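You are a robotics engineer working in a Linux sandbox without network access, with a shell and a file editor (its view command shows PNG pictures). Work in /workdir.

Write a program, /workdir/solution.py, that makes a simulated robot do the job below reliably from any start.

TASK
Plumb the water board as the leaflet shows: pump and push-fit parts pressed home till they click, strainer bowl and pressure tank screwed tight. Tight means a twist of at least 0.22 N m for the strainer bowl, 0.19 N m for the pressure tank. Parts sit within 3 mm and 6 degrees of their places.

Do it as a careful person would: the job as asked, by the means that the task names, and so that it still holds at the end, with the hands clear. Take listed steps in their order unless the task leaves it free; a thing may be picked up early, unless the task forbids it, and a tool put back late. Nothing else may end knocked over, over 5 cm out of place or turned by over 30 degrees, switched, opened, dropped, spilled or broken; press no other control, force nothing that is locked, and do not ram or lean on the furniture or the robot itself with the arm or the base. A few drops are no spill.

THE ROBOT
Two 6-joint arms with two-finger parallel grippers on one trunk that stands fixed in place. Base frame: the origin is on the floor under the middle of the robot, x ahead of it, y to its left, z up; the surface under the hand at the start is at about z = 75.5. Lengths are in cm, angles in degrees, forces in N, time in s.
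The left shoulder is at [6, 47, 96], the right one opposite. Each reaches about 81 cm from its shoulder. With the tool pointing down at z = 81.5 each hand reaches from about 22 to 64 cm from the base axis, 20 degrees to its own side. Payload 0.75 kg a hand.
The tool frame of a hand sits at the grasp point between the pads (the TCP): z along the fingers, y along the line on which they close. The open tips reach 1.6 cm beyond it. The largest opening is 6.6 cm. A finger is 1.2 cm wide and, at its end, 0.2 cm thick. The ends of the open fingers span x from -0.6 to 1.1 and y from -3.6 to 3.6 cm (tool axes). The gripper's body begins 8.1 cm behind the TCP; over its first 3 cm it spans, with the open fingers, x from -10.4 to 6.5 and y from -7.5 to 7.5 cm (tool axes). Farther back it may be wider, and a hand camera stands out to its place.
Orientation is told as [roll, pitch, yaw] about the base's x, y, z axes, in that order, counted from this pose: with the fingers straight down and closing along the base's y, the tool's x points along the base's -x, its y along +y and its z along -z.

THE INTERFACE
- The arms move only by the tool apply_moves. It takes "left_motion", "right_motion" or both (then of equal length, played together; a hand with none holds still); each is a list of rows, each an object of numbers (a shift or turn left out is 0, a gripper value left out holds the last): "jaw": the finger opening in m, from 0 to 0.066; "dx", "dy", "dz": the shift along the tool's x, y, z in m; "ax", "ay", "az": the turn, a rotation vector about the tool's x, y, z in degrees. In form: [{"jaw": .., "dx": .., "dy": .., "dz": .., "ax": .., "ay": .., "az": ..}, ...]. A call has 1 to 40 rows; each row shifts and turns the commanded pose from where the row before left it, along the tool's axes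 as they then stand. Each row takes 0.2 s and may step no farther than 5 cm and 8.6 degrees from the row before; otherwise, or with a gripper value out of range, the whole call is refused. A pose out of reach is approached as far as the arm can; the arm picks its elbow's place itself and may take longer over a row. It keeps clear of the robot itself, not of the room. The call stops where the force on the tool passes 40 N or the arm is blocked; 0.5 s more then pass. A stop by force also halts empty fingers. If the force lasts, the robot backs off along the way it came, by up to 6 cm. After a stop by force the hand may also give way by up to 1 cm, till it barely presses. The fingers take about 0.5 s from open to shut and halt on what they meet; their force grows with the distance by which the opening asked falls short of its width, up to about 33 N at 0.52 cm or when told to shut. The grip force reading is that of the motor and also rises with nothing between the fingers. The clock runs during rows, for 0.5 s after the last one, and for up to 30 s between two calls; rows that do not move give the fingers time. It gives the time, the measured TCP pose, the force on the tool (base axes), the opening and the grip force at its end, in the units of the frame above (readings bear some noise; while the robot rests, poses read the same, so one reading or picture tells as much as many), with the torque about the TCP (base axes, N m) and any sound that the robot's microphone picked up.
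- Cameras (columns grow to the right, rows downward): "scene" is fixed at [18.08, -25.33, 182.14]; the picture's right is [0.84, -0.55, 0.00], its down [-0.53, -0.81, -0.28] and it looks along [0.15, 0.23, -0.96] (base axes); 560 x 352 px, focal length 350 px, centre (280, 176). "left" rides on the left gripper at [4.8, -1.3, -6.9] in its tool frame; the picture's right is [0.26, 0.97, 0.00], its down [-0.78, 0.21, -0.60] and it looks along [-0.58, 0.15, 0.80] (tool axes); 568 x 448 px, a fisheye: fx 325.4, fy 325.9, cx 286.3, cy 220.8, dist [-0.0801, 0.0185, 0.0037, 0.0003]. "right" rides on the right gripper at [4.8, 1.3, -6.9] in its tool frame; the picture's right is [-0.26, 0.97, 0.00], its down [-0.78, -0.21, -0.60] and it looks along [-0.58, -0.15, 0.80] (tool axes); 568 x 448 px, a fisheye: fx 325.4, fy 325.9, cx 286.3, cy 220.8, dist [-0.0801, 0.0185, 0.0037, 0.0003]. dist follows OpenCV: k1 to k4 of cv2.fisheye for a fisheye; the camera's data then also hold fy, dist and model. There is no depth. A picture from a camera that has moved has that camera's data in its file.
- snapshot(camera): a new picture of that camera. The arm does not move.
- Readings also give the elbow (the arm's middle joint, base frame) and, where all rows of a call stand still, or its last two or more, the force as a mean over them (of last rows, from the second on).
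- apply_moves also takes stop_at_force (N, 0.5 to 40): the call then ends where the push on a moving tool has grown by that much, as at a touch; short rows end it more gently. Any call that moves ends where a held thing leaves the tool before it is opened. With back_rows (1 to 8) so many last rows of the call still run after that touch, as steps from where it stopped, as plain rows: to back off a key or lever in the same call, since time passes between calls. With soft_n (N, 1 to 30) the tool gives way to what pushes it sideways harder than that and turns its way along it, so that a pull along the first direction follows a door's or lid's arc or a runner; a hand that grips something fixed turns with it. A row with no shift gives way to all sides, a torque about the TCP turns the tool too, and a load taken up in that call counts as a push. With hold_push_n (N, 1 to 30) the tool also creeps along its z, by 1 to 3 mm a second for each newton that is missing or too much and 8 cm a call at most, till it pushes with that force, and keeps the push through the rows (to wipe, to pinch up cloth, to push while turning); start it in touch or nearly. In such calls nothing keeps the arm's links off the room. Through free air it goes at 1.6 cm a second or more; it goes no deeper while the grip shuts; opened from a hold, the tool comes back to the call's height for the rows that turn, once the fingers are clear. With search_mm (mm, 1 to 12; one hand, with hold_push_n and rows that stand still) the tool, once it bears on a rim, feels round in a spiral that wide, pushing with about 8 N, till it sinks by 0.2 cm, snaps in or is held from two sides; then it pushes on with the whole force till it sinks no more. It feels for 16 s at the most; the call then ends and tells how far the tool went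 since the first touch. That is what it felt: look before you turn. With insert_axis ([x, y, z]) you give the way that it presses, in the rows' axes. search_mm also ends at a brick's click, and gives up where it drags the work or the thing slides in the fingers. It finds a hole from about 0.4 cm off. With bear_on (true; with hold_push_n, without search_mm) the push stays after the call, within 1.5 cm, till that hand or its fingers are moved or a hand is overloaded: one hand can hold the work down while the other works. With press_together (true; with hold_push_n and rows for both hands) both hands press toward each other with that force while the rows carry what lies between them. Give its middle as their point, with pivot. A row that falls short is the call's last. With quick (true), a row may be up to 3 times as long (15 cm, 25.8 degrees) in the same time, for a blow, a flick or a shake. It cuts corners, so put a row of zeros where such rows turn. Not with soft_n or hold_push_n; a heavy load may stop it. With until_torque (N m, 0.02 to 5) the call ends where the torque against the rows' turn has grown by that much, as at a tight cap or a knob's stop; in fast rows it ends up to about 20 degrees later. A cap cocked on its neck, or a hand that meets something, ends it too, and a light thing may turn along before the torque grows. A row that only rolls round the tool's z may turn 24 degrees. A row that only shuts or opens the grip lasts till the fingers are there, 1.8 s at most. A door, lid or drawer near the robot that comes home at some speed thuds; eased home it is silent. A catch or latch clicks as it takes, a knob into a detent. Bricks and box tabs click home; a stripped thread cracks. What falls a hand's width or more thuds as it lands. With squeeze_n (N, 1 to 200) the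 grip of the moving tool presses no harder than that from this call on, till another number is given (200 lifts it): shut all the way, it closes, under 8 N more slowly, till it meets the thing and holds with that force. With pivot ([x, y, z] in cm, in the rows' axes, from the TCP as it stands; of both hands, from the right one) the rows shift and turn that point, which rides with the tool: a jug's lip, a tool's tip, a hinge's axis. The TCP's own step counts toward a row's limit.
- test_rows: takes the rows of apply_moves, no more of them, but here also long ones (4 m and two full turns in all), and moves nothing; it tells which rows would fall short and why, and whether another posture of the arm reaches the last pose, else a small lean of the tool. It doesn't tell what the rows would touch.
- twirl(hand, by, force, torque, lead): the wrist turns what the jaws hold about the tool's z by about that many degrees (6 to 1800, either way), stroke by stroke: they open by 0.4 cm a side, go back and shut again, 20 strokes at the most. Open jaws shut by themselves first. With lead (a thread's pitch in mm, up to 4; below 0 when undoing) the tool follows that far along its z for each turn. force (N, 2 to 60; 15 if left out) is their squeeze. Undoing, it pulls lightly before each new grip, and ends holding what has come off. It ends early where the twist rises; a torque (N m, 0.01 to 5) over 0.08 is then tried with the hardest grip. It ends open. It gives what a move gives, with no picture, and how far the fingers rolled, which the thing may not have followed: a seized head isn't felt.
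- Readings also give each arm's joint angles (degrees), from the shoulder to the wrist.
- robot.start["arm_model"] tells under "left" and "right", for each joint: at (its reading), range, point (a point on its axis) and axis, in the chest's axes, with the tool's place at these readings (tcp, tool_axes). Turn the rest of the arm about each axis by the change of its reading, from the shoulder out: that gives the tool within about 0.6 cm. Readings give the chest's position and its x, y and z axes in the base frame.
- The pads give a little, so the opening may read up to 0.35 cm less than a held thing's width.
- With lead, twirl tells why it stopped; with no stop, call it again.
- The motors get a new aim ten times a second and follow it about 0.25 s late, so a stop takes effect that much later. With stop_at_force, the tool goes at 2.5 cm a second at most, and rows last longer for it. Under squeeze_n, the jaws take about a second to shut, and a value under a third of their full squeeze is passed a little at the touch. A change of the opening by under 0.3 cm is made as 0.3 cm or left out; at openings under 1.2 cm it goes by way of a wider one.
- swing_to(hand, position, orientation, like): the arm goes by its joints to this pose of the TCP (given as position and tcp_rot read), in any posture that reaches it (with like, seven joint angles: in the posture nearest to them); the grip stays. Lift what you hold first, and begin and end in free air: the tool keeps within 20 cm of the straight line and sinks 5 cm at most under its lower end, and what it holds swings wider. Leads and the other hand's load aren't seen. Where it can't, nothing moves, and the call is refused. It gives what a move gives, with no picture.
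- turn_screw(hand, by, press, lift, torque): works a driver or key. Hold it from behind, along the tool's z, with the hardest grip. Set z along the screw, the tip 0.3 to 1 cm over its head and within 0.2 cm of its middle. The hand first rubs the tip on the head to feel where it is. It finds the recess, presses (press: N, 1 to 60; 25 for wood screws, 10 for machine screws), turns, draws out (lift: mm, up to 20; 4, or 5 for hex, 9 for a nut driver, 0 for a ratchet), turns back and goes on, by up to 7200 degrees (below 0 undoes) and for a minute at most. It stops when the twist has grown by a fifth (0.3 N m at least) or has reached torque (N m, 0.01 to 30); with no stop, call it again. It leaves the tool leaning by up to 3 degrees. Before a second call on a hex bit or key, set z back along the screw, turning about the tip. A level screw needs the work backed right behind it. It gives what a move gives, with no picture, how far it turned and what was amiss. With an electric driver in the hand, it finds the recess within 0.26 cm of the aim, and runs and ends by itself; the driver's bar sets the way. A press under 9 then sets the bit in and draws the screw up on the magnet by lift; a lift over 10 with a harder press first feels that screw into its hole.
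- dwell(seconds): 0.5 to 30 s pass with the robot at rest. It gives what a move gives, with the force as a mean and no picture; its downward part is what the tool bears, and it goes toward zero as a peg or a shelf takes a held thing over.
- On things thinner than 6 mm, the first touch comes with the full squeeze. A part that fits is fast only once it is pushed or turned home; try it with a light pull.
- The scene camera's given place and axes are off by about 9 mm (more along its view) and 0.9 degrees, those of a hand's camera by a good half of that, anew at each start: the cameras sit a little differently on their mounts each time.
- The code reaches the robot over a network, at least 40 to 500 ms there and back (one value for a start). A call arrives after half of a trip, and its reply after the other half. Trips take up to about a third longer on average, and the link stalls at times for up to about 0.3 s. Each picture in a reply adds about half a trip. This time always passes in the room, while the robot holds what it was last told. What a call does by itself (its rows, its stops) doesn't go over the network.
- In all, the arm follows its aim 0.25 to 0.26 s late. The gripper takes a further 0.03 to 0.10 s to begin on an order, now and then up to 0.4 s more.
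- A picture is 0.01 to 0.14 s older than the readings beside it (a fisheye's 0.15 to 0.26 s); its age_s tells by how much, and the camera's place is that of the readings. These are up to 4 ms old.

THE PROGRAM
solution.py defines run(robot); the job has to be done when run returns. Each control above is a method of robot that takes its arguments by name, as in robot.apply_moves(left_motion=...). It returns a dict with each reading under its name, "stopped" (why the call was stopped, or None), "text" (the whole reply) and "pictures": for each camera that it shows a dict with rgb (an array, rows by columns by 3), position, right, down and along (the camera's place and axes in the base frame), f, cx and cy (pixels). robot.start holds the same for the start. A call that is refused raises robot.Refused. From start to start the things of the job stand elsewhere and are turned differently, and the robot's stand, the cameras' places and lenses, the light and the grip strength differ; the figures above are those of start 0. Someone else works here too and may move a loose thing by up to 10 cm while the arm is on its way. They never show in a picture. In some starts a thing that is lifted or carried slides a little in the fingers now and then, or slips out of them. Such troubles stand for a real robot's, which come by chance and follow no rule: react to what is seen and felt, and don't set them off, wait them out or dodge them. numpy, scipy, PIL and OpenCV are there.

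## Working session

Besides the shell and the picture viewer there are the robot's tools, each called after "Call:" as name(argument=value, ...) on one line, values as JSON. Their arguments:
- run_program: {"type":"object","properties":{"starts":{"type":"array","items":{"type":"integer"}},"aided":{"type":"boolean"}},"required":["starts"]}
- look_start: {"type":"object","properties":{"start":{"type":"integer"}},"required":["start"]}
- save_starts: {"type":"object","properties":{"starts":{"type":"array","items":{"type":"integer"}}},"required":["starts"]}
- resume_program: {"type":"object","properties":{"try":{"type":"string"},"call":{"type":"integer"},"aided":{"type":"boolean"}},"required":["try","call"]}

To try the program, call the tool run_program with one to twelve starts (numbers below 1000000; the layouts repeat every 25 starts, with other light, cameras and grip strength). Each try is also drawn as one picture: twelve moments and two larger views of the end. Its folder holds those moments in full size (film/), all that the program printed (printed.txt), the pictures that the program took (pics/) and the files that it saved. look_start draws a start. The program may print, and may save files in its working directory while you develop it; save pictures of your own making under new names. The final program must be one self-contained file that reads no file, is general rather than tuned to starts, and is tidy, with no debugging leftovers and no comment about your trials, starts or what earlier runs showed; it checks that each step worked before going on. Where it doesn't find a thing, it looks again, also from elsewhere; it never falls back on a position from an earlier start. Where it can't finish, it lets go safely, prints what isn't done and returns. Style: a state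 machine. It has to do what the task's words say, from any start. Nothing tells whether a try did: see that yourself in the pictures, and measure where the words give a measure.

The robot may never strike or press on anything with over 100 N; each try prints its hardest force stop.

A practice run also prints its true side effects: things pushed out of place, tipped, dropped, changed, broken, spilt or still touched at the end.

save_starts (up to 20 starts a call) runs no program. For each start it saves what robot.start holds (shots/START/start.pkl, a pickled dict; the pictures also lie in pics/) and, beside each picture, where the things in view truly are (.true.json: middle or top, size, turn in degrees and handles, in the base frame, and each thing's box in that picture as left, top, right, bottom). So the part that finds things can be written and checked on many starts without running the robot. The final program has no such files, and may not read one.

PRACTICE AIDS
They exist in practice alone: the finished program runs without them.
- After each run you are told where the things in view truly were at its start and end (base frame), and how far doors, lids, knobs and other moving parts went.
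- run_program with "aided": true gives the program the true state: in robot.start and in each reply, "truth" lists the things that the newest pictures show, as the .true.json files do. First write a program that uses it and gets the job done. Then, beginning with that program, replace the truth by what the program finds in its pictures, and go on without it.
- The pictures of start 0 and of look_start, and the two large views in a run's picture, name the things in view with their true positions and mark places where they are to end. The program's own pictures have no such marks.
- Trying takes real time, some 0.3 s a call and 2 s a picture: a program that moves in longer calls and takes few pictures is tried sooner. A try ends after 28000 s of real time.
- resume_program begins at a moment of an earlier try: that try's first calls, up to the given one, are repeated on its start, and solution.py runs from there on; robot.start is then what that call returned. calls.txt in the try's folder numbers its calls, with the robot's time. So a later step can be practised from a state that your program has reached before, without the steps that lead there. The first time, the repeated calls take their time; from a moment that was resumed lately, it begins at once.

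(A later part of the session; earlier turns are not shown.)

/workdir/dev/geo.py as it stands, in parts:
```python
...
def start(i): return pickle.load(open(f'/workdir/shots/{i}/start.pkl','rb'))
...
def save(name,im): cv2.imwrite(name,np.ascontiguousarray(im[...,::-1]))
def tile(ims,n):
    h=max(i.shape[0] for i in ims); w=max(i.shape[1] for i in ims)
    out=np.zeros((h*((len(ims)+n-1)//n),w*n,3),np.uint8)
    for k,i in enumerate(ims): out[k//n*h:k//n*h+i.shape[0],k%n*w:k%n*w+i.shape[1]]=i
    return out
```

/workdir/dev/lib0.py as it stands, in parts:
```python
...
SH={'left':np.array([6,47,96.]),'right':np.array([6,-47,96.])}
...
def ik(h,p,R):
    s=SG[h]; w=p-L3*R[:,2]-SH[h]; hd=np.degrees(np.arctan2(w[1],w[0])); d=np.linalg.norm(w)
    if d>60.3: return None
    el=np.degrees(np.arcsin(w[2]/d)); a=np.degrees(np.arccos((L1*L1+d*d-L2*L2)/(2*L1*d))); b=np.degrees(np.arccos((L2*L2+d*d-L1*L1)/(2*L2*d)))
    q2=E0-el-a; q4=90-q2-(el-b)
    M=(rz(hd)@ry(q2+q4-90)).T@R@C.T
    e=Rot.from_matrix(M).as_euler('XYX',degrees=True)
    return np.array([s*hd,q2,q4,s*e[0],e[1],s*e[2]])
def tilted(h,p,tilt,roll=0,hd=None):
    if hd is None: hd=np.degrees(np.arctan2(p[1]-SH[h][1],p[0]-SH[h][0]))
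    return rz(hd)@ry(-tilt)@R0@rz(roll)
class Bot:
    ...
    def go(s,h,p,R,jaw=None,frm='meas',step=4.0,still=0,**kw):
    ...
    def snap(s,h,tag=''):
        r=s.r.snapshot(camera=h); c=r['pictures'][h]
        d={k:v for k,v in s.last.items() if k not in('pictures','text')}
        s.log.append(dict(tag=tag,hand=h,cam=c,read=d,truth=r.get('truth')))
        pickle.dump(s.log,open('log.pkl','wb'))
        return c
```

View /workdir/tmp/m.png

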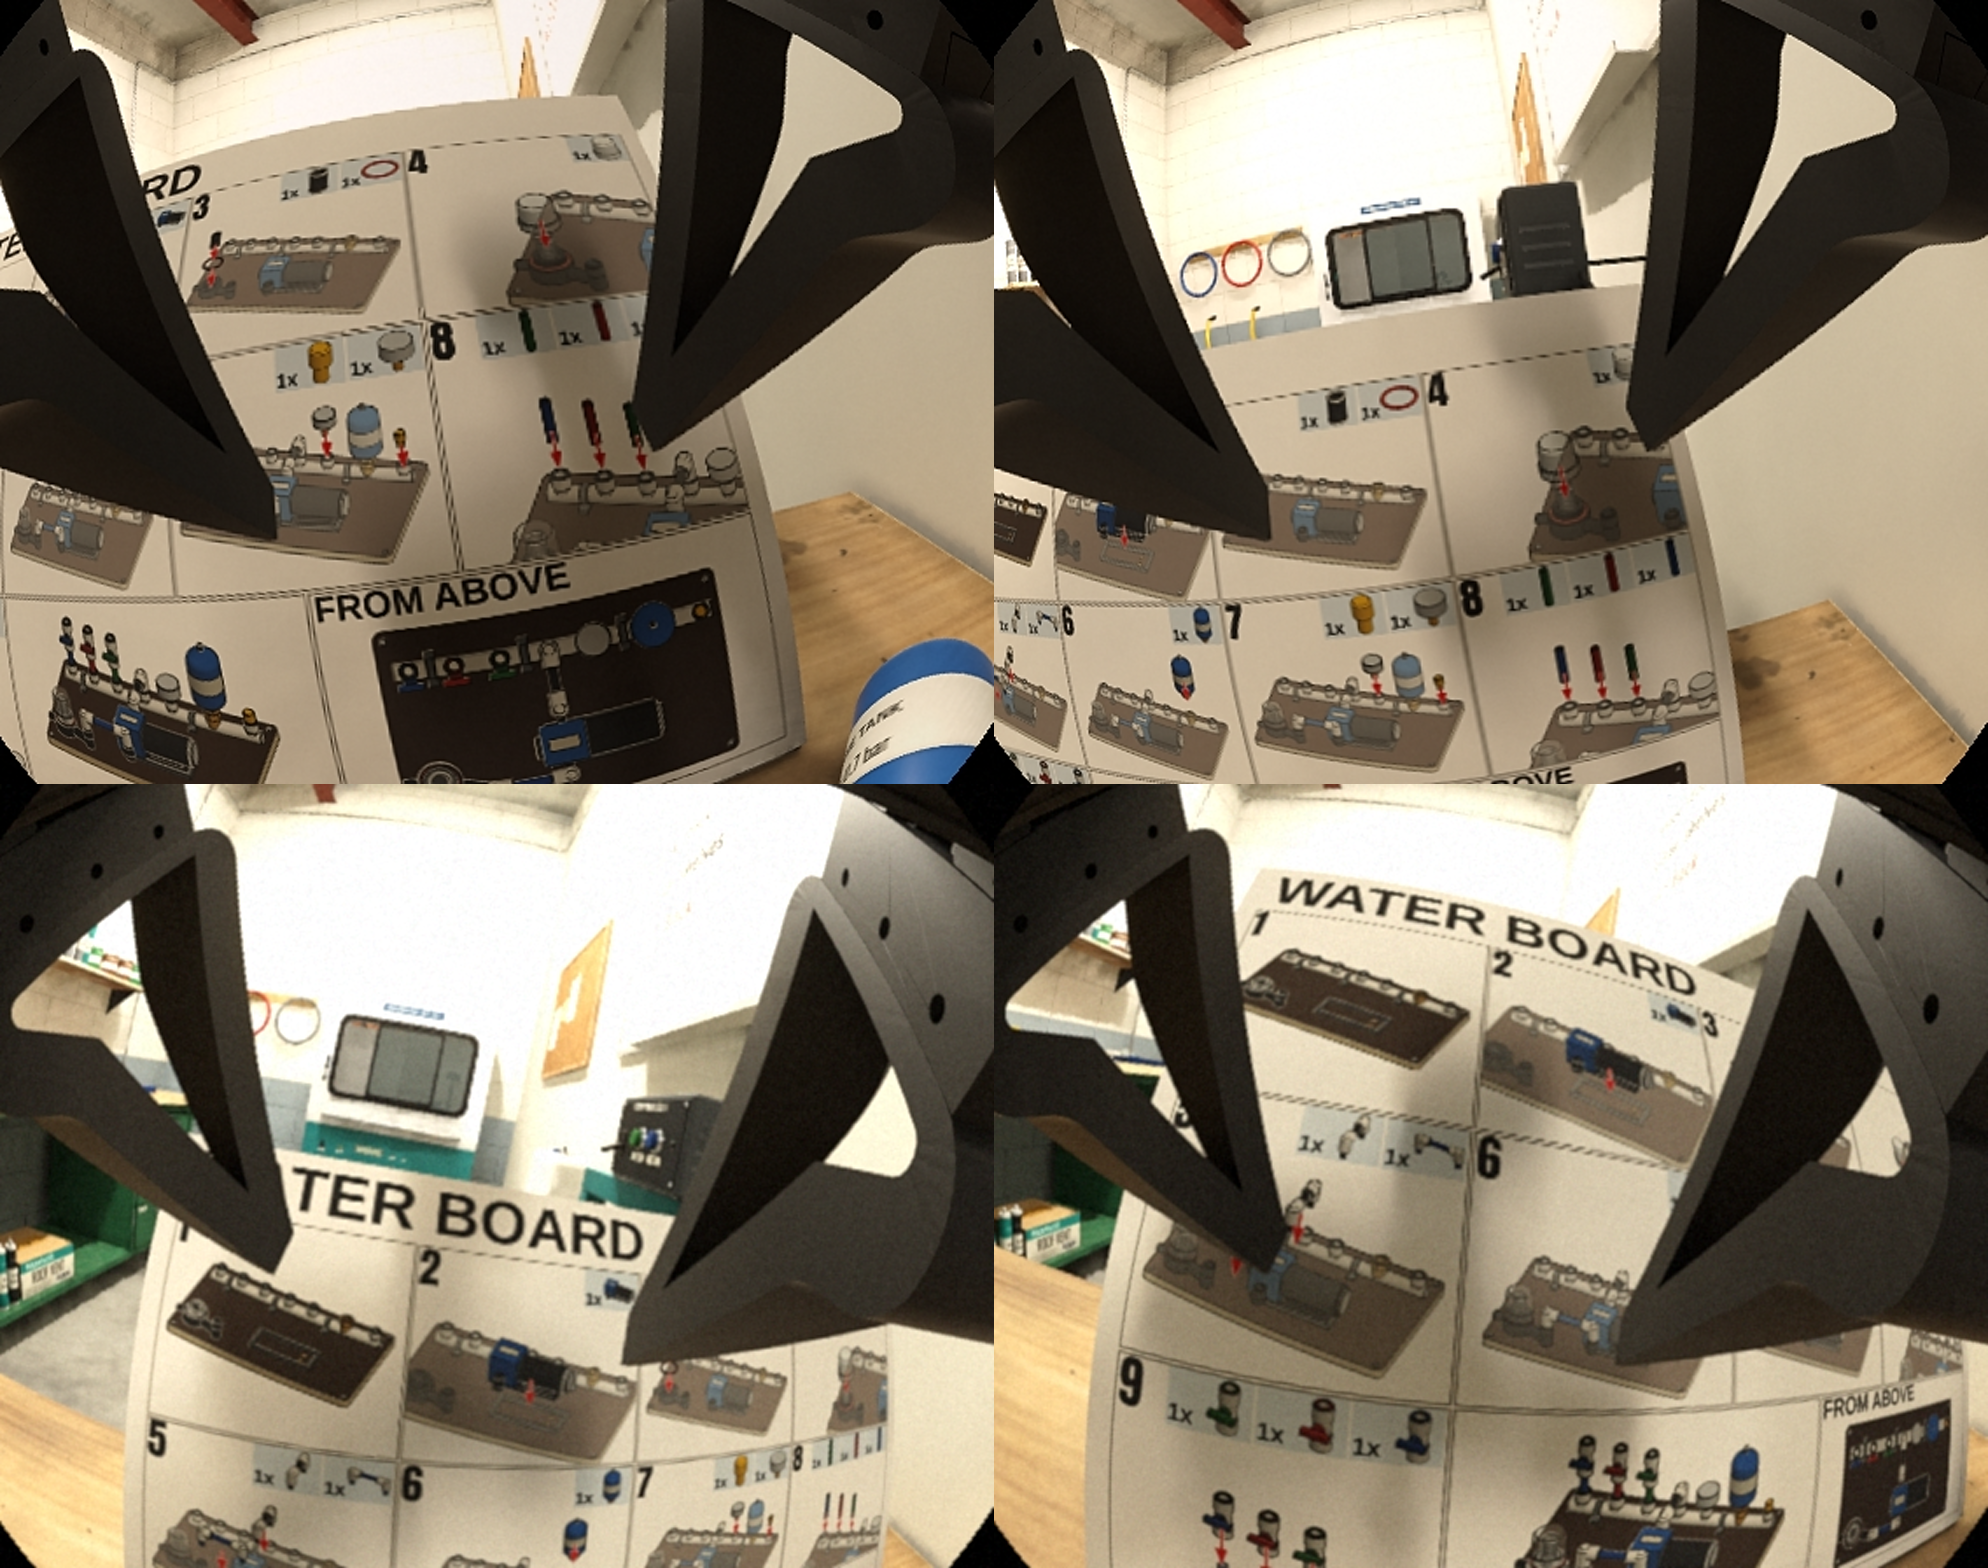

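```bash
cd /workdir; cat > solution.py <<'E'
import sys; sys.path.insert(0,'/workdir/dev')
from lib0 import *
def run(robot):
    b=Bot(robot); T={}
    for t in robot.start['truth']: T[t['name']]=np.array(t['centre'])
    print(time.time())
    def view(h,tgt,dist,tilt,roll=0,dh=0,tag=''):
        hd=np.degrees(np.arctan2(tgt[1]-SH[h][1],tgt[0]-SH[h][0]))+dh
        for t in np.arange(tilt,70,3):
            R=tilted(h,tgt,t,roll,hd); p=tgt-dist*R[:,2]
            p[2]=max(p[2],84)
            if ik(h,p+[0,0,1],R) is not None: break
        else: return
        c=b.cmd[h]
        if np.linalg.norm(c[0]-p)>12:
            up=p.copy(); up[2]=94
            for k in range(20):
                if ik(h,up,R) is None: up[:2]+=(SH[h]-up)[:2]*.02
            u0=c[0].copy(); u0[2]=max(94,u0[2])
            for k in range(20):
                if ik(h,u0,c[1]) is None: u0[:2]+=(SH[h]-u0)[:2]*.02
            rows=b.rows(*c,u0,c[1])+b.rows(u0,c[1],up,R)
            b.last=robot.apply_moves(**{h+'_motion':rows}); b.cmd[h]=(up,R)
        b.go(h,p,R,frm='cmd',still=2); b.snap(h,tag)
    pb=T['sealing ring']; B=np.array([pb[0]+5,pb[1]-33,76])
    h='right'
    view(h,B+[-4,0,0],20,10,tag='board')
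    view(h,B+[8,-12,3],10,25,tag='board')
    view(h,B+[-3,-2,0],10,0,60,tag='board')
    for n in ['water pump','long link pipe','short link pipe','pressure tank']:
        d=11 if n=='water pump' else 9
        if n=='pressure tank' and T[n][2]>80: d=13
        view(h,T[n],d,0,tag=n); view(h,T[n],d,25,70,25,tag=n)
    b.go(h,[35,-40,100],tilted(h,[35,-40,100],10),frm='cmd')
    h='left'
    view(h,B+[-4,8,0],18,10,tag='board')
    view(h,B+[8,12,3],9,25,tag='board')
    view(h,B+[-7,15,2],8,0,tag='board')
    view(h,B+[-7,15,2],9,30,70,-20,tag='board')
    for n in ['strainer bowl','sealing ring','blue-handled stop valve','strainer screen','pressure gauge','blanking stop']:
        view(h,T[n],8,0,tag=n); view(h,T[n],9,25,-70,-25,tag=n)
    print(time.time())
E
```

```text
(no output)
```

Call:
run_program(starts=[0,4,24,11], aided=true)

```text
start 0: the program ran to its end; ended at 91 s after 69 calls; force stops 0; side effects: none; picture: runs/006_start0/film.png
truly, at the start (base frame, cm): sealing ring middle [38.0, 33.0, 77.2], turned -90.0 degrees; strainer screen middle [46.2, 22.2, 76.0], turned -139.0 degrees; water pump middle [32.1, -33.2, 77.2], turned -70.0 degrees; strainer bowl middle [31.0, 36.5, 78.6], turned -90.0 degrees; long link pipe middle [49.1, -37.1, 77.0], turned -83.0 degrees; short link pipe middle [57.7, -31.5, 77.0], turned -83.0 degrees; pressure tank middle [64.8, -24.3, 76.8], turned -35.0 degrees; pressure gauge middle [39.3, 47.3, 76.4], turned -74.0 degrees; blanking stop middle [53.1, 48.1, 74.9], turned 56.0 degrees; riser pipe middle [46.0, 27.3, 77.5], turned -90.0 degrees; riser pipe middle [46.0, 37.7, 77.5], turned -90.0 degrees; riser pipe middle [46.0, 32.5, 77.5], turned -90.0 degrees; blue-handled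 stop valve middle [53.3, 32.5, 79.0], turned -90.0 degrees; red-handled stop valve middle [53.3, 27.3, 79.0], turned -90.0 degrees; green-handled stop valve middle [53.3, 37.7, 79.0], turned -90.0 degrees; parts board middle [42.5, 32.5, 75.9], turned -90.0 degrees
truly, at the end (base frame, cm): sealing ring middle [38.0, 33.0, 77.2], turned -90.0 degrees; strainer screen middle [46.2, 22.2, 76.0], turned -139.0 degrees; water pump middle [32.1, -33.2, 77.2], turned -70.0 degrees; strainer bowl middle [31.0, 36.5, 78.6], turned -90.0 degrees; long link pipe middle [49.1, -37.1, 77.0], turned -83.0 degrees; short link pipe middle [57.7, -31.5, 77.0], turned -83.0 degrees; pressure tank middle [64.8, -24.3, 76.8], turned -35.0 degrees; pressure gauge middle [39.3, 47.3, 76.4], turned -74.0 degrees; blanking stop middle [53.1, 48.1, 74.9], turned 56.0 degrees; riser pipe middle [46.0, 27.3, 77.5], turned -90.0 degrees; riser pipe middle [46.0, 37.7, 77.5], turned -90.0 degrees; riser pipe middle [46.0, 32.5, 77.5], turned -90.0 degrees; blue-handled stop valve middle [53.3, 32.5, 79.0], turned -90.0 degrees; red-handled stop valve middle [53.3, 27.3, 79.0], turned -90.0 degrees; green-handled stop valve middle [53.3, 37.7, 79.0], turned -90.0 degrees; parts board middle [42.5, 32.5, 75.9], turned -90.0 degrees
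7.7 -31.5  86. ] err [0.17 0.09 0.67] [ 1.1 -0.4 -0.3] F[3.3, 1.6, 4.8] w=6.6 st=None t=26.4 real=2.5 []
go right [ 54.86 -34.03  85.16] err [-0.39  0.24 -1.09] [0.5 1.8 0.6] F[14.1, 3.5, -4.7] w=6.6 st=None t=28.8 real=3.6 []
go right [ 63.49 -24.81  85.69] err [ 0.   -0.12  0.73] [ 1.  -0.5 -0.3] F[3.1, 1.2, 4.6] w=6.6 st=None t=33.3 real=2.9 []
go right [ 62.16 -27.04  84.96] err [-0.35  0.21 -1.84] [0.2 1.7 0.4] F[19.9, 4.9, -3.7] w=6.6 st=None t=35.8 real=4.3 []
go right [ 35 -40 100] err [0.21 0.14 0.01] [ 1.2  0.3 -0.3] F[10.4, 4.1, 0.9] w=6.6 st=None t=38.2 real=4.6 []
go left [36.98 10.39 93.73] err [-0.05 -0.03  0.13] [ 0.6 -0.   0. ] F[-4.6, 4.4, 1.4] w=6.6 st=None t=41.8 real=2.3 []
go left [48.   14.34 87.16] err [ 0.15 -0.22  0.36] [ 0.3 -0.5 -0.2] F[2.0, -1.8, 5.3] w=6.6 st=None t=44.6 real=3.2 []
go left [36. 15. 86.] err [ 0.14 -0.17  0.5 ] [ 0.1 -0.6  0.1] F[2.5, -2.1, 4.5] w=6.6 st=None t=47.9 real=2.8 []
go left [34.23 19.14 85.79] err [-0.04 -0.06 -0.64] [0.8 0.5 0.1] F[6.6, -6.3, -4.3] w=6.6 st=None t=51.3 real=6.6 []
go left [31.  36.5 86.6] err [ 0.18 -0.24  0.36] [-0.2 -0.7 -0.1] F[1.8, 0.2, 5.1] w=6.6 st=None t=57.0 real=2.7 []
go left [28.44 39.32 86.76] err [ 0.04 -0.26 -0.05] [-0.1  0.3 -0.4] F[8.8, -2.3, -2.7] w=6.6 st=None t=59.5 real=4.7 []
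go left [38.  33.  85.2] err [-0.18  0.15  0.16] [-0.2 -0.2  0.2] F[-8.6, 4.8, 0.5] w=6.6 st=None t=61.9 real=3.9 []
go left [35.49 35.85 85.36] err [ 0.   -0.2  -0.42] [ 0.1  0.9 -0.5] F[9.4, -2.4, -3.7] w=6.6 st=None t=64.4 real=4.1 []
go left [53.3 32.5 87. ] err [ 0.23 -0.25  0.44] [ 0.  -0.2  0. ] F[2.0, -0.1, 4.4] w=6.6 st=None t=68.2 real=2.6 []
go left [50.48 35.05 87.16] err [-0.02 -0.1  -1.17] [ 0.4  1.6 -0.3] F[13.0, -3.0, -3.2] w=6.6 st=None t=70.7 real=5.6 []
go left [46.2 22.2 84. ] err [ 0.41 -0.15  0.33] [-0.3 -0.4  0.2] F[1.5, -2.0, 4.6] w=6.6 st=None t=75.2 real=3.0 []
go left [44.11 25.38 84.16] err [-0.1  -0.06 -0.87] [ 0.7  1.  -0.3] F[10.0, -5.7, -3.9] w=6.6 st=None t=77.7 real=4.1 []
go left [39.3 47.3 84.4] err [ 0.23 -0.2   0.35] [-0.2 -0.5  0.1] F[2.9, -1.3, 5.5] w=6.6 st=None t=81.8 real=2.5 []
go left [35.84 48.88 84.56] err [ 0.09 -0.16 -0.43] [-0.5  0.5 -0.3] F[6.8, 1.6, -5.1] w=6.6 st=None t=84.2 real=4.1 []
go left [53.1 48.1 84. ] err [0.19 0.   0.55] [-0.2 -0.4 -0.1] F[1.7, -1.1, 4.2] w=6.6 st=None t=88.5 real=3.1 []
go left [49.62 49.63 84.  ] err [-0.07 -0.24 -0.92] [-0.6  1.3 -0.7] F[10.9, 1.6, -4.4] w=6.6 st=None t=91.0 real=4.4 []
1798414369.3275175

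start 4: the program ran to its end; ended at 118 s after 69 calls; force stops 0; side effects: none; picture: runs/006_start4/film.png
truly, at the start (base frame, cm): sealing ring middle [42.4, 32.2, 77.2], turned -89.0 degrees; strainer screen middle [64.5, 4.2, 76.0], turned -15.0 degrees; water pump middle [37.1, -30.5, 77.2], turned -87.0 degrees; strainer bowl middle [35.3, 35.6, 78.6], turned -89.0 degrees; long link pipe middle [66.3, -15.8, 75.0], turned -113.0 degrees; short link pipe middle [70.7, -28.7, 75.0], turned 1.0 degrees; pressure tank middle [58.5, -36.5, 81.9], turned -90.0 degrees; pressure gauge middle [46.0, 46.4, 76.4], turned 160.0 degrees; blanking stop middle [64.0, 17.5, 74.9], turned 59.0 degrees; riser pipe middle [50.5, 26.7, 77.5], turned -89.0 degrees; riser pipe middle [50.3, 37.1, 77.5], turned -89.0 degrees; riser pipe middle [50.4, 31.9, 77.5], turned -89.0 degrees; blue-handled stop valve middle [57.7, 32.0, 79.0], turned -89.0 degrees; red-handled stop valve middle [57.8, 26.8, 79.0], turned -89.0 degrees; green-handled stop valve middle [57.7, 37.2, 79.0], turned -89.0 degrees; trim glue can middle [38.2, -92.0, 105.9], turned -79.0 degrees
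truly, at the end (base frame, cm): sealing ring middle [42.4, 32.2, 77.2], turned -89.0 degrees; strainer screen middle [64.5, 4.2, 76.0], turned -15.0 degrees; water pump middle [37.1, -30.5, 77.2], turned -87.0 degrees; strainer bowl middle [35.3, 35.6, 78.6], turned -89.0 degrees; long link pipe middle [66.3, -15.8, 75.0], turned -113.0 degrees; short link pipe middle [70.7, -28.7, 75.0], turned 1.0 degrees; pressure tank middle [58.5, -36.5, 81.9], turned -90.0 degrees; pressure gauge middle [46.0, 46.4, 76.4], turned 160.0 degrees; blanking stop middle [64.0, 17.5, 74.9], turned 59.0 degrees; riser pipe middle [50.5, 26.7, 77.5], turned -89.0 degrees; riser pipe middle [50.3, 37.1, 77.5], turned -89.0 degrees; riser pipe middle [50.4, 31.9, 77.5], turned -89.0 degrees; blue-handled stop valve middle [57.7, 32.0, 79.0], turned -89.0 degrees; red-handled stop valve middle [57.8, 26.8, 79.0], turned -89.0 degrees; green-handled stop valve middle [57.7, 37.2, 79.0], turned -89.0 degrees; parts board middle [46.9, 31.8, 75.9], turned -89.0 degrees
0.22 -0.03] [-0.7  0.2 -0.2] F[-16.1, -4.4, 0.7] w=6.6 st=None t=34.5 real=4.1 []
go right [ 67.82 -31.18  84.  ] err [-0.48 -0.37 -2.41] [-1.6  2.3  0.2] F[27.6, 4.5, -4.6] w=6.6 st=None t=37.7 real=5.1 []
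go right [ 58.5 -36.5  94.9] err [-0.08 -0.19 -2.36] [-1.   2.4 -0.4] F[-1.5, -1.2, -7.5] w=6.6 st=None t=42.4 real=3.1 []
go right [ 54.07 -39.75  93.68] err [-0.07 -0.03 -1.26] [-1.1  1.4  0.3] F[16.4, 1.3, 0.6] w=6.6 st=None t=45.6 real=4.7 []
go right [ 35 -40 100] err [ 0.48 -0.04 -0.24] [-0.6  0.3 -0.9] F[11.3, 3.1, 1.6] w=6.6 st=None t=48.4 real=4.2 []
go left [41.26  9.48 93.73] err [0.05 0.14 0.1 ] [ 0.4 -0.1  0.5] F[-3.9, 5.1, 1.7] w=6.6 st=None t=52.6 real=3.0 []
go left [52.32 13.43 87.16] err [0.35 0.04 0.4 ] [ 0.1 -0.5 -0.2] F[3.4, -1.9, 5.6] w=6.6 st=None t=56.5 real=2.9 []
go left [40.4 14.2 86. ] err [0.12 0.07 0.44] [-0.1 -0.5 -0.1] F[2.1, -1.8, 4.4] w=6.6 st=None t=60.8 real=2.6 []
go left [38.4  18.23 85.79] err [-0.04 -0.02 -0.87] [ 1.   0.6 -0.1] F[9.8, -7.6, -4.7] w=6.6 st=None t=65.2 real=7.0 []
go left [35.3 35.6 86.6] err [ 0.19 -0.1   0.69] [-0.  -0.9 -0.3] F[1.9, -1.6, 5.0] w=6.6 st=None t=71.9 real=3.1 []
go left [32.67 38.35 86.76] err [ 0.16 -0.06 -0.16] [ 0.   0.3 -0.5] F[9.1, -0.6, -1.8] w=6.6 st=None t=75.2 real=5.4 []
go left [42.4 32.2 85.2] err [-0.14  0.11  0.24] [ 0.  -0.2  0.2] F[-11.4, 5.3, -0.1] w=6.6 st=None t=78.4 real=4.9 []
go left [39.81 34.99 85.36] err [ 0.03 -0.17 -0.41] [ 0.2  0.5 -0.3] F[10.1, -2.5, -3.7] w=6.6 st=None t=81.8 real=4.5 []
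go left [57.7 32.  87. ] err [ 0.17 -0.12  0.59] [-0.2 -0.3 -0. ] F[4.5, -0.3, 5.0] w=6.6 st=None t=87.0 real=3.7 []
go left [54.84 34.5  87.16] err [-0.15 -0.16 -1.23] [ 0.2  1.3 -0.6] F[14.9, -3.1, -3.4] w=6.6 st=None t=90.2 real=4.6 []
go left [61.57  6.34 84.  ] err [ 0.14 -0.21 -0.41] [ 0.2 -0.   0.2] F[-18.8, 14.0, 0.7] w=6.6 st=None t=95.7 real=2.9 []
go left [62.27  8.26 84.  ] err [-0.41  0.09 -2.7 ] [ 1.9  1.7 -0.6] F[26.8, -14.7, -4.6] w=6.6 st=None t=99.0 real=5.6 []
go left [46.  46.4 84.4] err [ 0.43 -0.27  0.56] [-0.2 -0.5 -0.1] F[2.5, -0.4, 5.2] w=6.6 st=None t=105.0 real=3.8 []
go left [42.58 48.06 84.56] err [ 0.18 -0.26 -0.51] [-0.5  0.7 -0.4] F[11.8, 0.7, -4.6] w=6.6 st=None t=108.3 real=5.2 []
go left [62.52 18.25 84.  ] err [0.02 0.02 0.12] [ 0.3  0.1 -0.1] F[0.1, 0.5, 3.7] w=6.6 st=None t=114.4 real=2.8 []
go left [61.66 20.5  84.  ] err [-0.33  0.   -2.  ] [ 1.   1.8 -0.9] F[21.6, -8.5, -3.5] w=6.6 st=None t=117.6 real=4.4 []
1798414409.7862265

start 24: the program ran to its end; ended at 99 s after 70 calls; force stops 0; side effects: none; picture: runs/006_start24/film.png
truly, at the start (base frame, cm): sealing ring middle [43.8, 16.6, 77.2], turned -88.0 degrees; strainer screen middle [54.1, 32.7, 76.0], turned -68.0 degrees; water pump middle [34.9, -51.4, 77.2], turned -77.0 degrees; strainer bowl middle [36.7, 19.8, 78.6], turned -88.0 degrees; long link pipe middle [29.2, -26.4, 75.0], turned -81.0 degrees; short link pipe middle [68.4, -43.3, 76.6], turned 14.0 degrees; pressure tank middle [67.7, -23.4, 76.8], turned 36.0 degrees; pressure gauge middle [62.9, -7.4, 76.1], turned 27.0 degrees; blanking stop middle [40.5, 33.2, 74.9], turned -69.0 degrees; riser pipe middle [52.0, 11.2, 77.5], turned -88.0 degrees; riser pipe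 middle [51.6, 21.6, 77.5], turned -88.0 degrees; riser pipe middle [51.8, 16.4, 77.5], turned -88.0 degrees; blue-handled stop valve middle [59.1, 16.7, 79.0], turned -88.0 degrees; red-handled stop valve middle [59.3, 11.5, 79.0], turned -88.0 degrees; green-handled stop valve middle [58.9, 21.9, 79.0], turned -88.0 degrees; parts board middle [48.3, 16.3, 75.9], turned -88.0 degrees
truly, at the end (base frame, cm): sealing ring middle [43.8, 16.6, 77.2], turned -88.0 degrees; strainer screen middle [54.1, 32.7, 76.0], turned -68.0 degrees; water pump middle [34.9, -51.4, 77.2], turned -77.0 degrees; strainer bowl middle [36.7, 19.8, 78.6], turned -88.0 degrees; long link pipe middle [29.2, -26.4, 75.0], turned -81.0 degrees; short link pipe middle [68.4, -43.3, 76.6], turned 14.0 degrees; pressure tank middle [67.7, -23.4, 76.8], turned 36.0 degrees; pressure gauge middle [62.9, -7.4, 76.1], turned 27.0 degrees; blanking stop middle [40.5, 33.2, 74.9], turned -69.0 degrees; riser pipe middle [52.0, 11.2, 77.5], turned -88.0 degrees; riser pipe middle [51.6, 21.6, 77.5], turned -88.0 degrees; riser pipe middle [51.8, 16.4, 77.5], turned -88.0 degrees; blue-handled stop valve middle [59.1, 16.7, 79.0], turned -88.0 degrees; red-handled stop valve middle [59.3, 11.5, 79.0], turned -88.0 degrees; green-handled stop valve middle [58.9, 21.9, 79.0], turned -88.0 degrees; parts board middle [48.3, 16.3, 75.9], turned -88.0 degrees
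1.2 -0.1 -0.3] F[4.0, -0.7, 4.2] w=6.59 st=None t=30.6 real=3.3 []
go right [ 65.05 -45.11  84.76] err [-0.41  0.46 -2.14] [1.2 2.3 0.5] F[17.4, -1.2, -4.8] w=6.59 st=None t=33.2 real=4.5 []
go right [ 65.52 -24.23  85.49] err [0.23 0.1  0.67] [ 0.8 -0.2 -0.2] F[4.2, 1.7, 5.2] w=6.59 st=None t=37.8 real=3.1 []
go right [ 65.05 -26.13  84.96] err [-0.42  0.26 -2.06] [0.1 2.3 0.4] F[22.7, 6.4, -3.5] w=6.59 st=None t=40.4 real=4.1 []
go right [ 35 -40 100] err [ 0.14  0.1  -0.28] [ 1.1  0.3 -0.1] F[8.9, 2.3, 0.3] w=6.59 st=None t=43.2 real=4.6 []
go left [41.95 -4.34 93.3 ] err [ 0.15  0.11 -0.06] [ 0.3 -0.1  0.4] F[6.3, -9.6, 4.8] w=6.59 st=None t=47.0 real=2.2 []
go left [53.83 -1.39 86.95] err [0.07 0.03 0.58] [-0.  -0.3  0.1] F[2.8, -4.0, 5.1] w=6.59 st=None t=50.0 real=2.9 []
go left [41.55 -1.06 85.99] err [ 0.23 -0.01  0.56] [-0.1 -0.7  0.2] F[3.9, -4.8, 5.0] w=6.59 st=None t=53.8 real=3.1 []
go left [40.52  2.91 85.79] err [-0.19  0.05 -1.53] [ 1.2  1.  -0.2] F[11.6, -12.3, -4.5] w=6.59 st=None t=57.3 real=5.9 []
go left [36.7 19.8 86.6] err [ 0.08 -0.2   0.74] [-0.6 -0.5 -0.1] F[0.8, -1.2, 5.3] w=6.59 st=None t=62.9 real=3.1 []
go left [35.19 23.29 86.76] err [-0.14 -0.13 -0.47] [ 0.3  0.9 -0.2] F[9.0, -6.1, -3.5] w=6.59 st=None t=65.4 real=3.9 []
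go left [43.8 16.6 85.2] err [-0.02  0.08  0.32] [-0.3 -0.   0.5] F[-11.8, 9.0, -0.5] w=6.59 st=None t=68.1 real=4.3 []
go left [42.12 20.01 85.36] err [-0.26 -0.05 -0.94] [ 0.6  1.1 -0. ] F[11.2, -6.9, -3.1] w=6.59 st=None t=70.6 real=4.8 []
go left [58.37 17.11 86.96] err [ 0.1  -0.11  0.69] [-0.8 -0.1  0.2] F[5.0, -2.3, 4.9] w=6.59 st=None t=74.7 real=2.4 []
go left [56.9  19.8  87.16] err [-0.28  0.05 -1.63] [ 0.4  1.8 -0.4] F[14.9, -7.1, -3.6] w=6.59 st=None t=77.3 real=4.3 []
go left [54.1 32.7 84. ] err [ 0.13 -0.12  0.56] [-0.7 -0.2  0.4] F[3.8, -0.2, 4.2] w=6.59 st=None t=81.4 real=3.4 []
go left [51.25 35.22 84.16] err [-0.28 -0.15 -1.03] [-0.3  1.5 -0.2] F[13.0, -2.5, -3.6] w=6.59 st=None t=83.9 real=3.7 []
go left [59.03 -3.7  84.  ] err [0.04 0.25 0.  ] [0.5 0.5 0.2] F[-18.2, 16.5, 2.1] w=6.59 st=None t=88.9 real=3.8 []
go left [60.43 -1.07 84.  ] err [-0.22 -0.05 -0.55] [ 0.3  0.4 -0.5] F[13.6, -7.6, 0.3] w=6.59 st=None t=91.5 real=4.4 []
go left [40.5 33.2 84. ] err [ 0.27 -0.03  0.53] [-0.6 -0.5  0.2] F[2.5, -0.8, 5.0] w=6.59 st=None t=96.4 real=3.0 []
go left [37.9  35.97 84.  ] err [-0.12 -0.26 -0.34] [-0.7  1.  -0.5] F[10.8, -3.1, -4.0] w=6.59 st=None t=99.0 real=4.0 []
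1798414380.452932

start 11: the program ran to its end; ended at 110 s after 67 calls; force stops 0; side effects: none; picture: runs/006_start11/film.png
truly, at the start (base frame, cm): sealing ring middle [48.0, 33.0, 77.2], turned -90.0 degrees; strainer screen middle [36.2, 21.0, 76.0], turned -144.0 degrees; water pump middle [40.4, -31.1, 77.2], turned 93.0 degrees; strainer bowl middle [41.0, 36.5, 78.6], turned -90.0 degrees; long link pipe middle [66.9, -17.1, 76.6], turned -115.0 degrees; short link pipe middle [72.8, -32.8, 75.0], turned -2.0 degrees; pressure tank middle [63.5, -36.5, 81.9], turned -90.0 degrees; pressure gauge middle [36.6, 13.5, 76.4], turned 156.0 degrees; blanking stop middle [70.6, 46.9, 74.9], turned 140.0 degrees; riser pipe middle [56.0, 27.3, 77.5], turned -90.0 degrees; riser pipe middle [56.0, 37.7, 77.5], turned -90.0 degrees; riser pipe middle [56.0, 32.5, 77.5], turned -90.0 degrees; blue-handled stop valve middle [63.3, 32.5, 79.0], turned -90.0 degrees; red-handled stop valve middle [63.3, 27.3, 79.0], turned -90.0 degrees; green-handled stop valve middle [63.3, 37.7, 79.0], turned -90.0 degrees; parts board middle [52.5, 32.5, 75.9], turned -90.0 degrees
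truly, at the end (base frame, cm): sealing ring middle [48.0, 33.0, 77.2], turned -90.0 degrees; strainer screen middle [36.2, 21.0, 76.0], turned -144.0 degrees; water pump middle [40.4, -31.1, 77.2], turned 93.0 degrees; strainer bowl middle [41.0, 36.5, 78.6], turned -90.0 degrees; long link pipe middle [66.9, -17.1, 76.6], turned -115.0 degrees; short link pipe middle [72.8, -32.8, 75.0], turned -2.0 degrees; pressure tank middle [63.4, -36.5, 81.9], turned -94.0 degrees; pressure gauge middle [36.6, 13.5, 76.4], turned 156.0 degrees; blanking stop middle [70.6, 46.9, 74.9], turned 140.0 degrees; riser pipe middle [56.0, 27.3, 77.5], turned -90.0 degrees; riser pipe middle [56.0, 37.7, 77.5], turned -90.0 degrees; riser pipe middle [56.0, 32.5, 77.5], turned -90.0 degrees; blue-handled stop valve middle [63.3, 32.5, 79.0], turned -90.0 degrees; red-handled stop valve middle [63.3, 27.3, 79.0], turned -90.0 degrees; green-handled stop valve middle [63.3, 37.7, 79.0], turned -90.0 degrees; parts board middle [52.5, 32.5, 75.9], turned -90.0 degrees
7 -0.3] F[-27.8, -5.5, 1.1] w=6.59 st=None t=32.8 real=3.8 []
go right [ 69.76 -35.09  84.  ] err [ 0.26 -0.13  0.12] [ 0.5 -0.2  0.4] F[27.3, 0.6, 8.0] w=6.56 st=None t=35.7 real=5.6 []
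go right [ 62.83 -36.62  94.88] err [-0.24  0.13 -2.35] [ 0.9  2.6 -0.2] F[-3.1, -1.3, -7.8] w=6.59 st=None t=40.5 real=2.7 []
go right [ 59.02 -39.68  93.68] err [-0.12  0.28 -1.52] [0.9 1.8 0.3] F[18.7, 1.1, -0.1] w=6.59 st=None t=43.6 real=4.8 []
go right [ 35 -40 100] err [ 0.23  0.04 -0.48] [ 1.3  0.3 -0.6] F[10.9, 1.7, 1.2] w=6.59 st=None t=46.3 real=4.1 []
go left [46.68 10.1  93.73] err [0.19 0.29 0.25] [ 0.3 -0.3  0.3] F[-8.7, 7.2, 0.3] w=6.59 st=None t=50.4 real=2.8 []
go left [57.79 14.04 87.16] err [ 0.32 -0.13  0.75] [-0.2 -0.1  0.1] F[4.0, -1.2, 5.7] w=6.59 st=None t=54.2 real=3.7 []
go left [46. 15. 86.] err [ 0.13  0.21 -1.64] [1.2 0.8 0.1] F[15.2, -11.5, -4.6] w=6.59 st=None t=56.7 real=4.5 []
go left [43.66 18.84 85.79] err [-0.12 -0.02 -1.12] [ 0.9  1.3 -0.1] F[11.3, -8.0, -4.7] w=6.59 st=None t=60.9 real=7.7 []
go left [41.  36.5 86.6] err [ 0.21 -0.12  0.47] [-0.3 -0.5 -0.2] F[2.5, -1.6, 6.1] w=6.59 st=None t=67.4 real=3.1 []
go left [38.16 39.03 86.76] err [-0.13 -0.25 -0.46] [-0.1  1.  -0.3] F[11.3, -1.9, -4.2] w=6.59 st=None t=70.5 real=5.5 []
go left [48.  33.  85.2] err [-0.17  0.01  0.1 ] [-0.2 -0.   0.6] F[-13.3, 5.4, -0.1] w=6.59 st=None t=73.7 real=4.9 []
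go left [45.24 35.62 85.36] err [-0.05 -0.14 -0.84] [-0.1  1.3 -0.2] F[12.6, -2.8, -4.6] w=6.59 st=None t=76.8 real=4.4 []
go left [62.89 32.6  86.99] err [ 0.2  -0.07  0.71] [-0.3 -0.4  0.2] F[1.7, 0.0, 4.0] w=6.59 st=None t=81.7 real=3.4 []
go left [60.35 34.9  87.16] err [-0.18 -0.18 -1.76] [ 0.2  1.9 -0.6] F[19.2, -3.5, -4.1] w=6.59 st=None t=84.8 real=4.5 []
go left [36.2 21.  84. ] err [0.39 0.07 0.55] [-0.3 -0.8  0.1] F[2.8, -2.1, 5.9] w=6.59 st=None t=90.5 real=3.3 []
go left [34.64 24.47 84.16] err [-0.01 -0.02 -0.5 ] [ 0.5  0.8 -0.3] F[10.2, -6.7, -4.7] w=6.59 st=None t=93.6 real=4.7 []
go left [36.6 13.5 84.4] err [0.19 0.26 0.21] [-0.1 -0.4  0.3] F[-9.5, 11.1, -0.1] w=6.59 st=None t=97.0 real=5.0 []
go left [35.46 17.13 84.56] err [-0.    0.08 -0.88] [ 1.   0.7 -0.1] F[10.6, -8.5, -5.4] w=6.59 st=None t=100.1 real=5.0 []
go left [68.94 46.9  84.  ] err [ 0.36 -0.25  0.69] [-0.6 -0.3  0.2] F[5.3, -0.3, 5.2] w=6.59 st=None t=106.1 real=4.2 []
go left [67.16 48.51 84.  ] err [-0.32 -0.31 -2.32] [-0.4  2.5 -0.5] F[24.2, 2.2, -5.4] w=6.59 st=None t=109.2 real=4.1 []
1798414402.7734563
```

```bash
cd /workdir; for d in $(ls -d runs/* | tail -4); do echo $d; head -1 $d/printed.txt; tail -1 $d/printed.txt; done
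```

```text
runs/006_start0
1798414147.1565635
1798414369.3275175
runs/006_start11
1798414147.5949976
1798414402.7734563
runs/006_start24
1798414147.1909587
1798414380.452932
runs/006_start4
1798414145.4209259
1798414409.7862265
```

```bash
cd /workdir; cat > tmp/v.py <<'E'
import sys; sys.path.insert(0,'dev')
from geo import *
L=pickle.load(open(f'runs/{sys.argv[1]}/log.pkl','rb'))
idx=eval(sys.argv[2]); n=int(sys.argv[3]); s=float(sys.argv[4]) if len(sys.argv)>4 else 1
ims=[]
for i in idx:
    im=cv2.resize(L[i]['cam']['rgb'][::-1,::-1],None,fx=s,fy=s,interpolation=cv2.INTER_CUBIC); cv2.putText(im,str(i),(5,25),0,.8,(255,255,0),2); ims.append(im)
save('tmp/m.png',tile(ims,n))
E
python3 tmp/v.py 006_start0 "range(0,12)" 3
```

```text
(no output)
```

View /workdir/tmp/m.png

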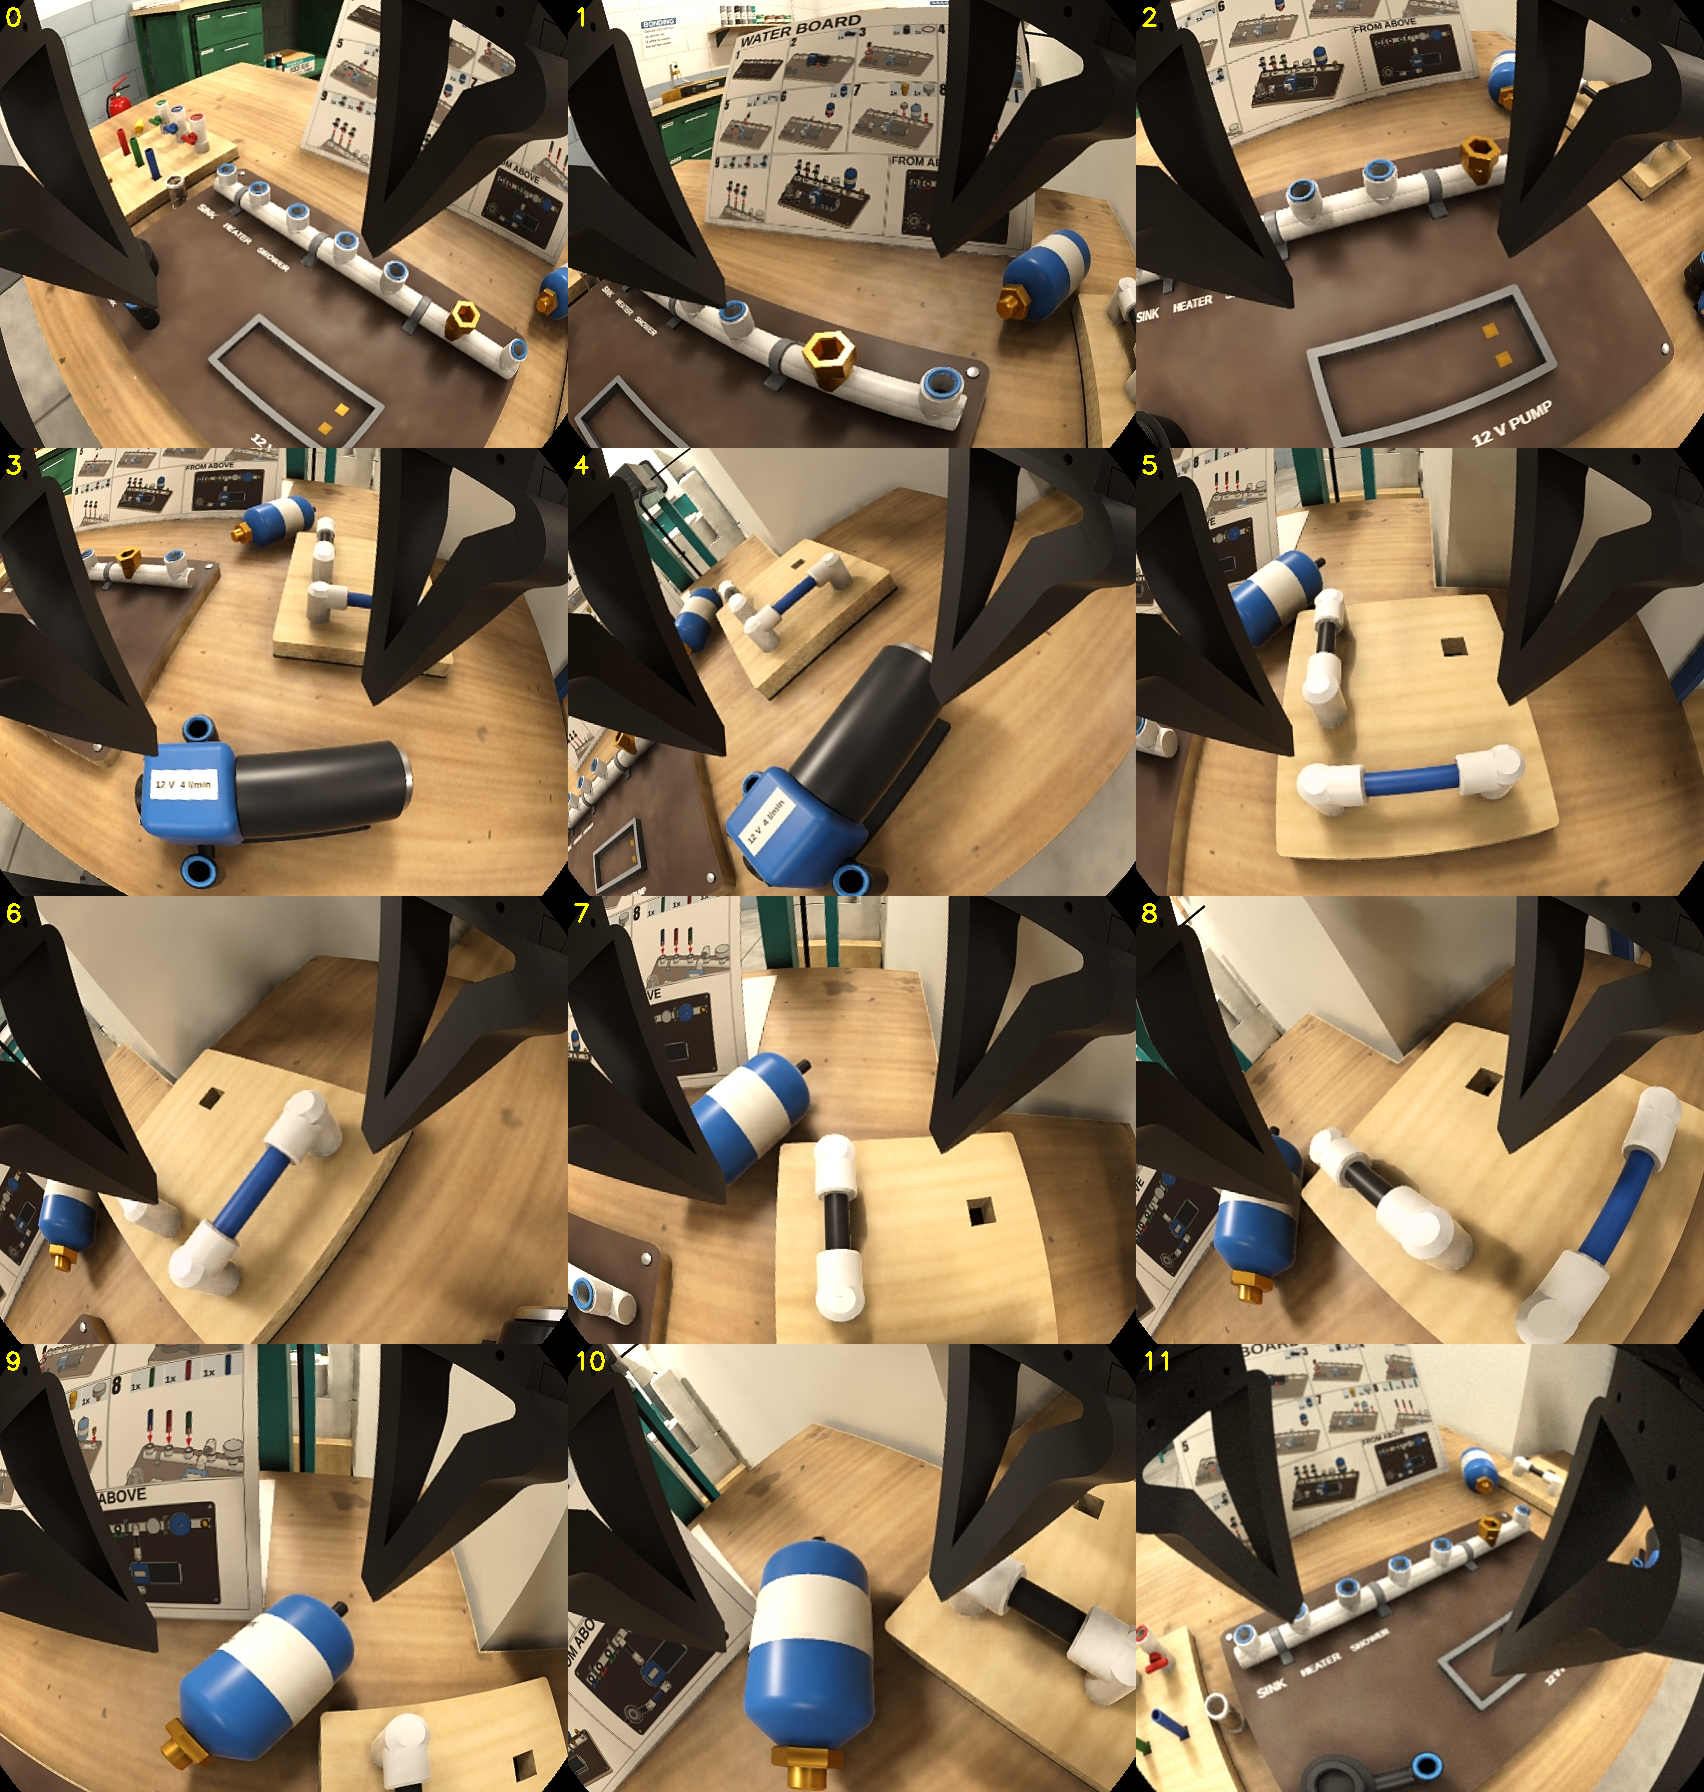

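```bash
cd /workdir; python3 tmp/v.py 006_start0 "[12,13,14,15,16,17,19,20,21,22,24,26]" 3
```

```text
(no output)
```

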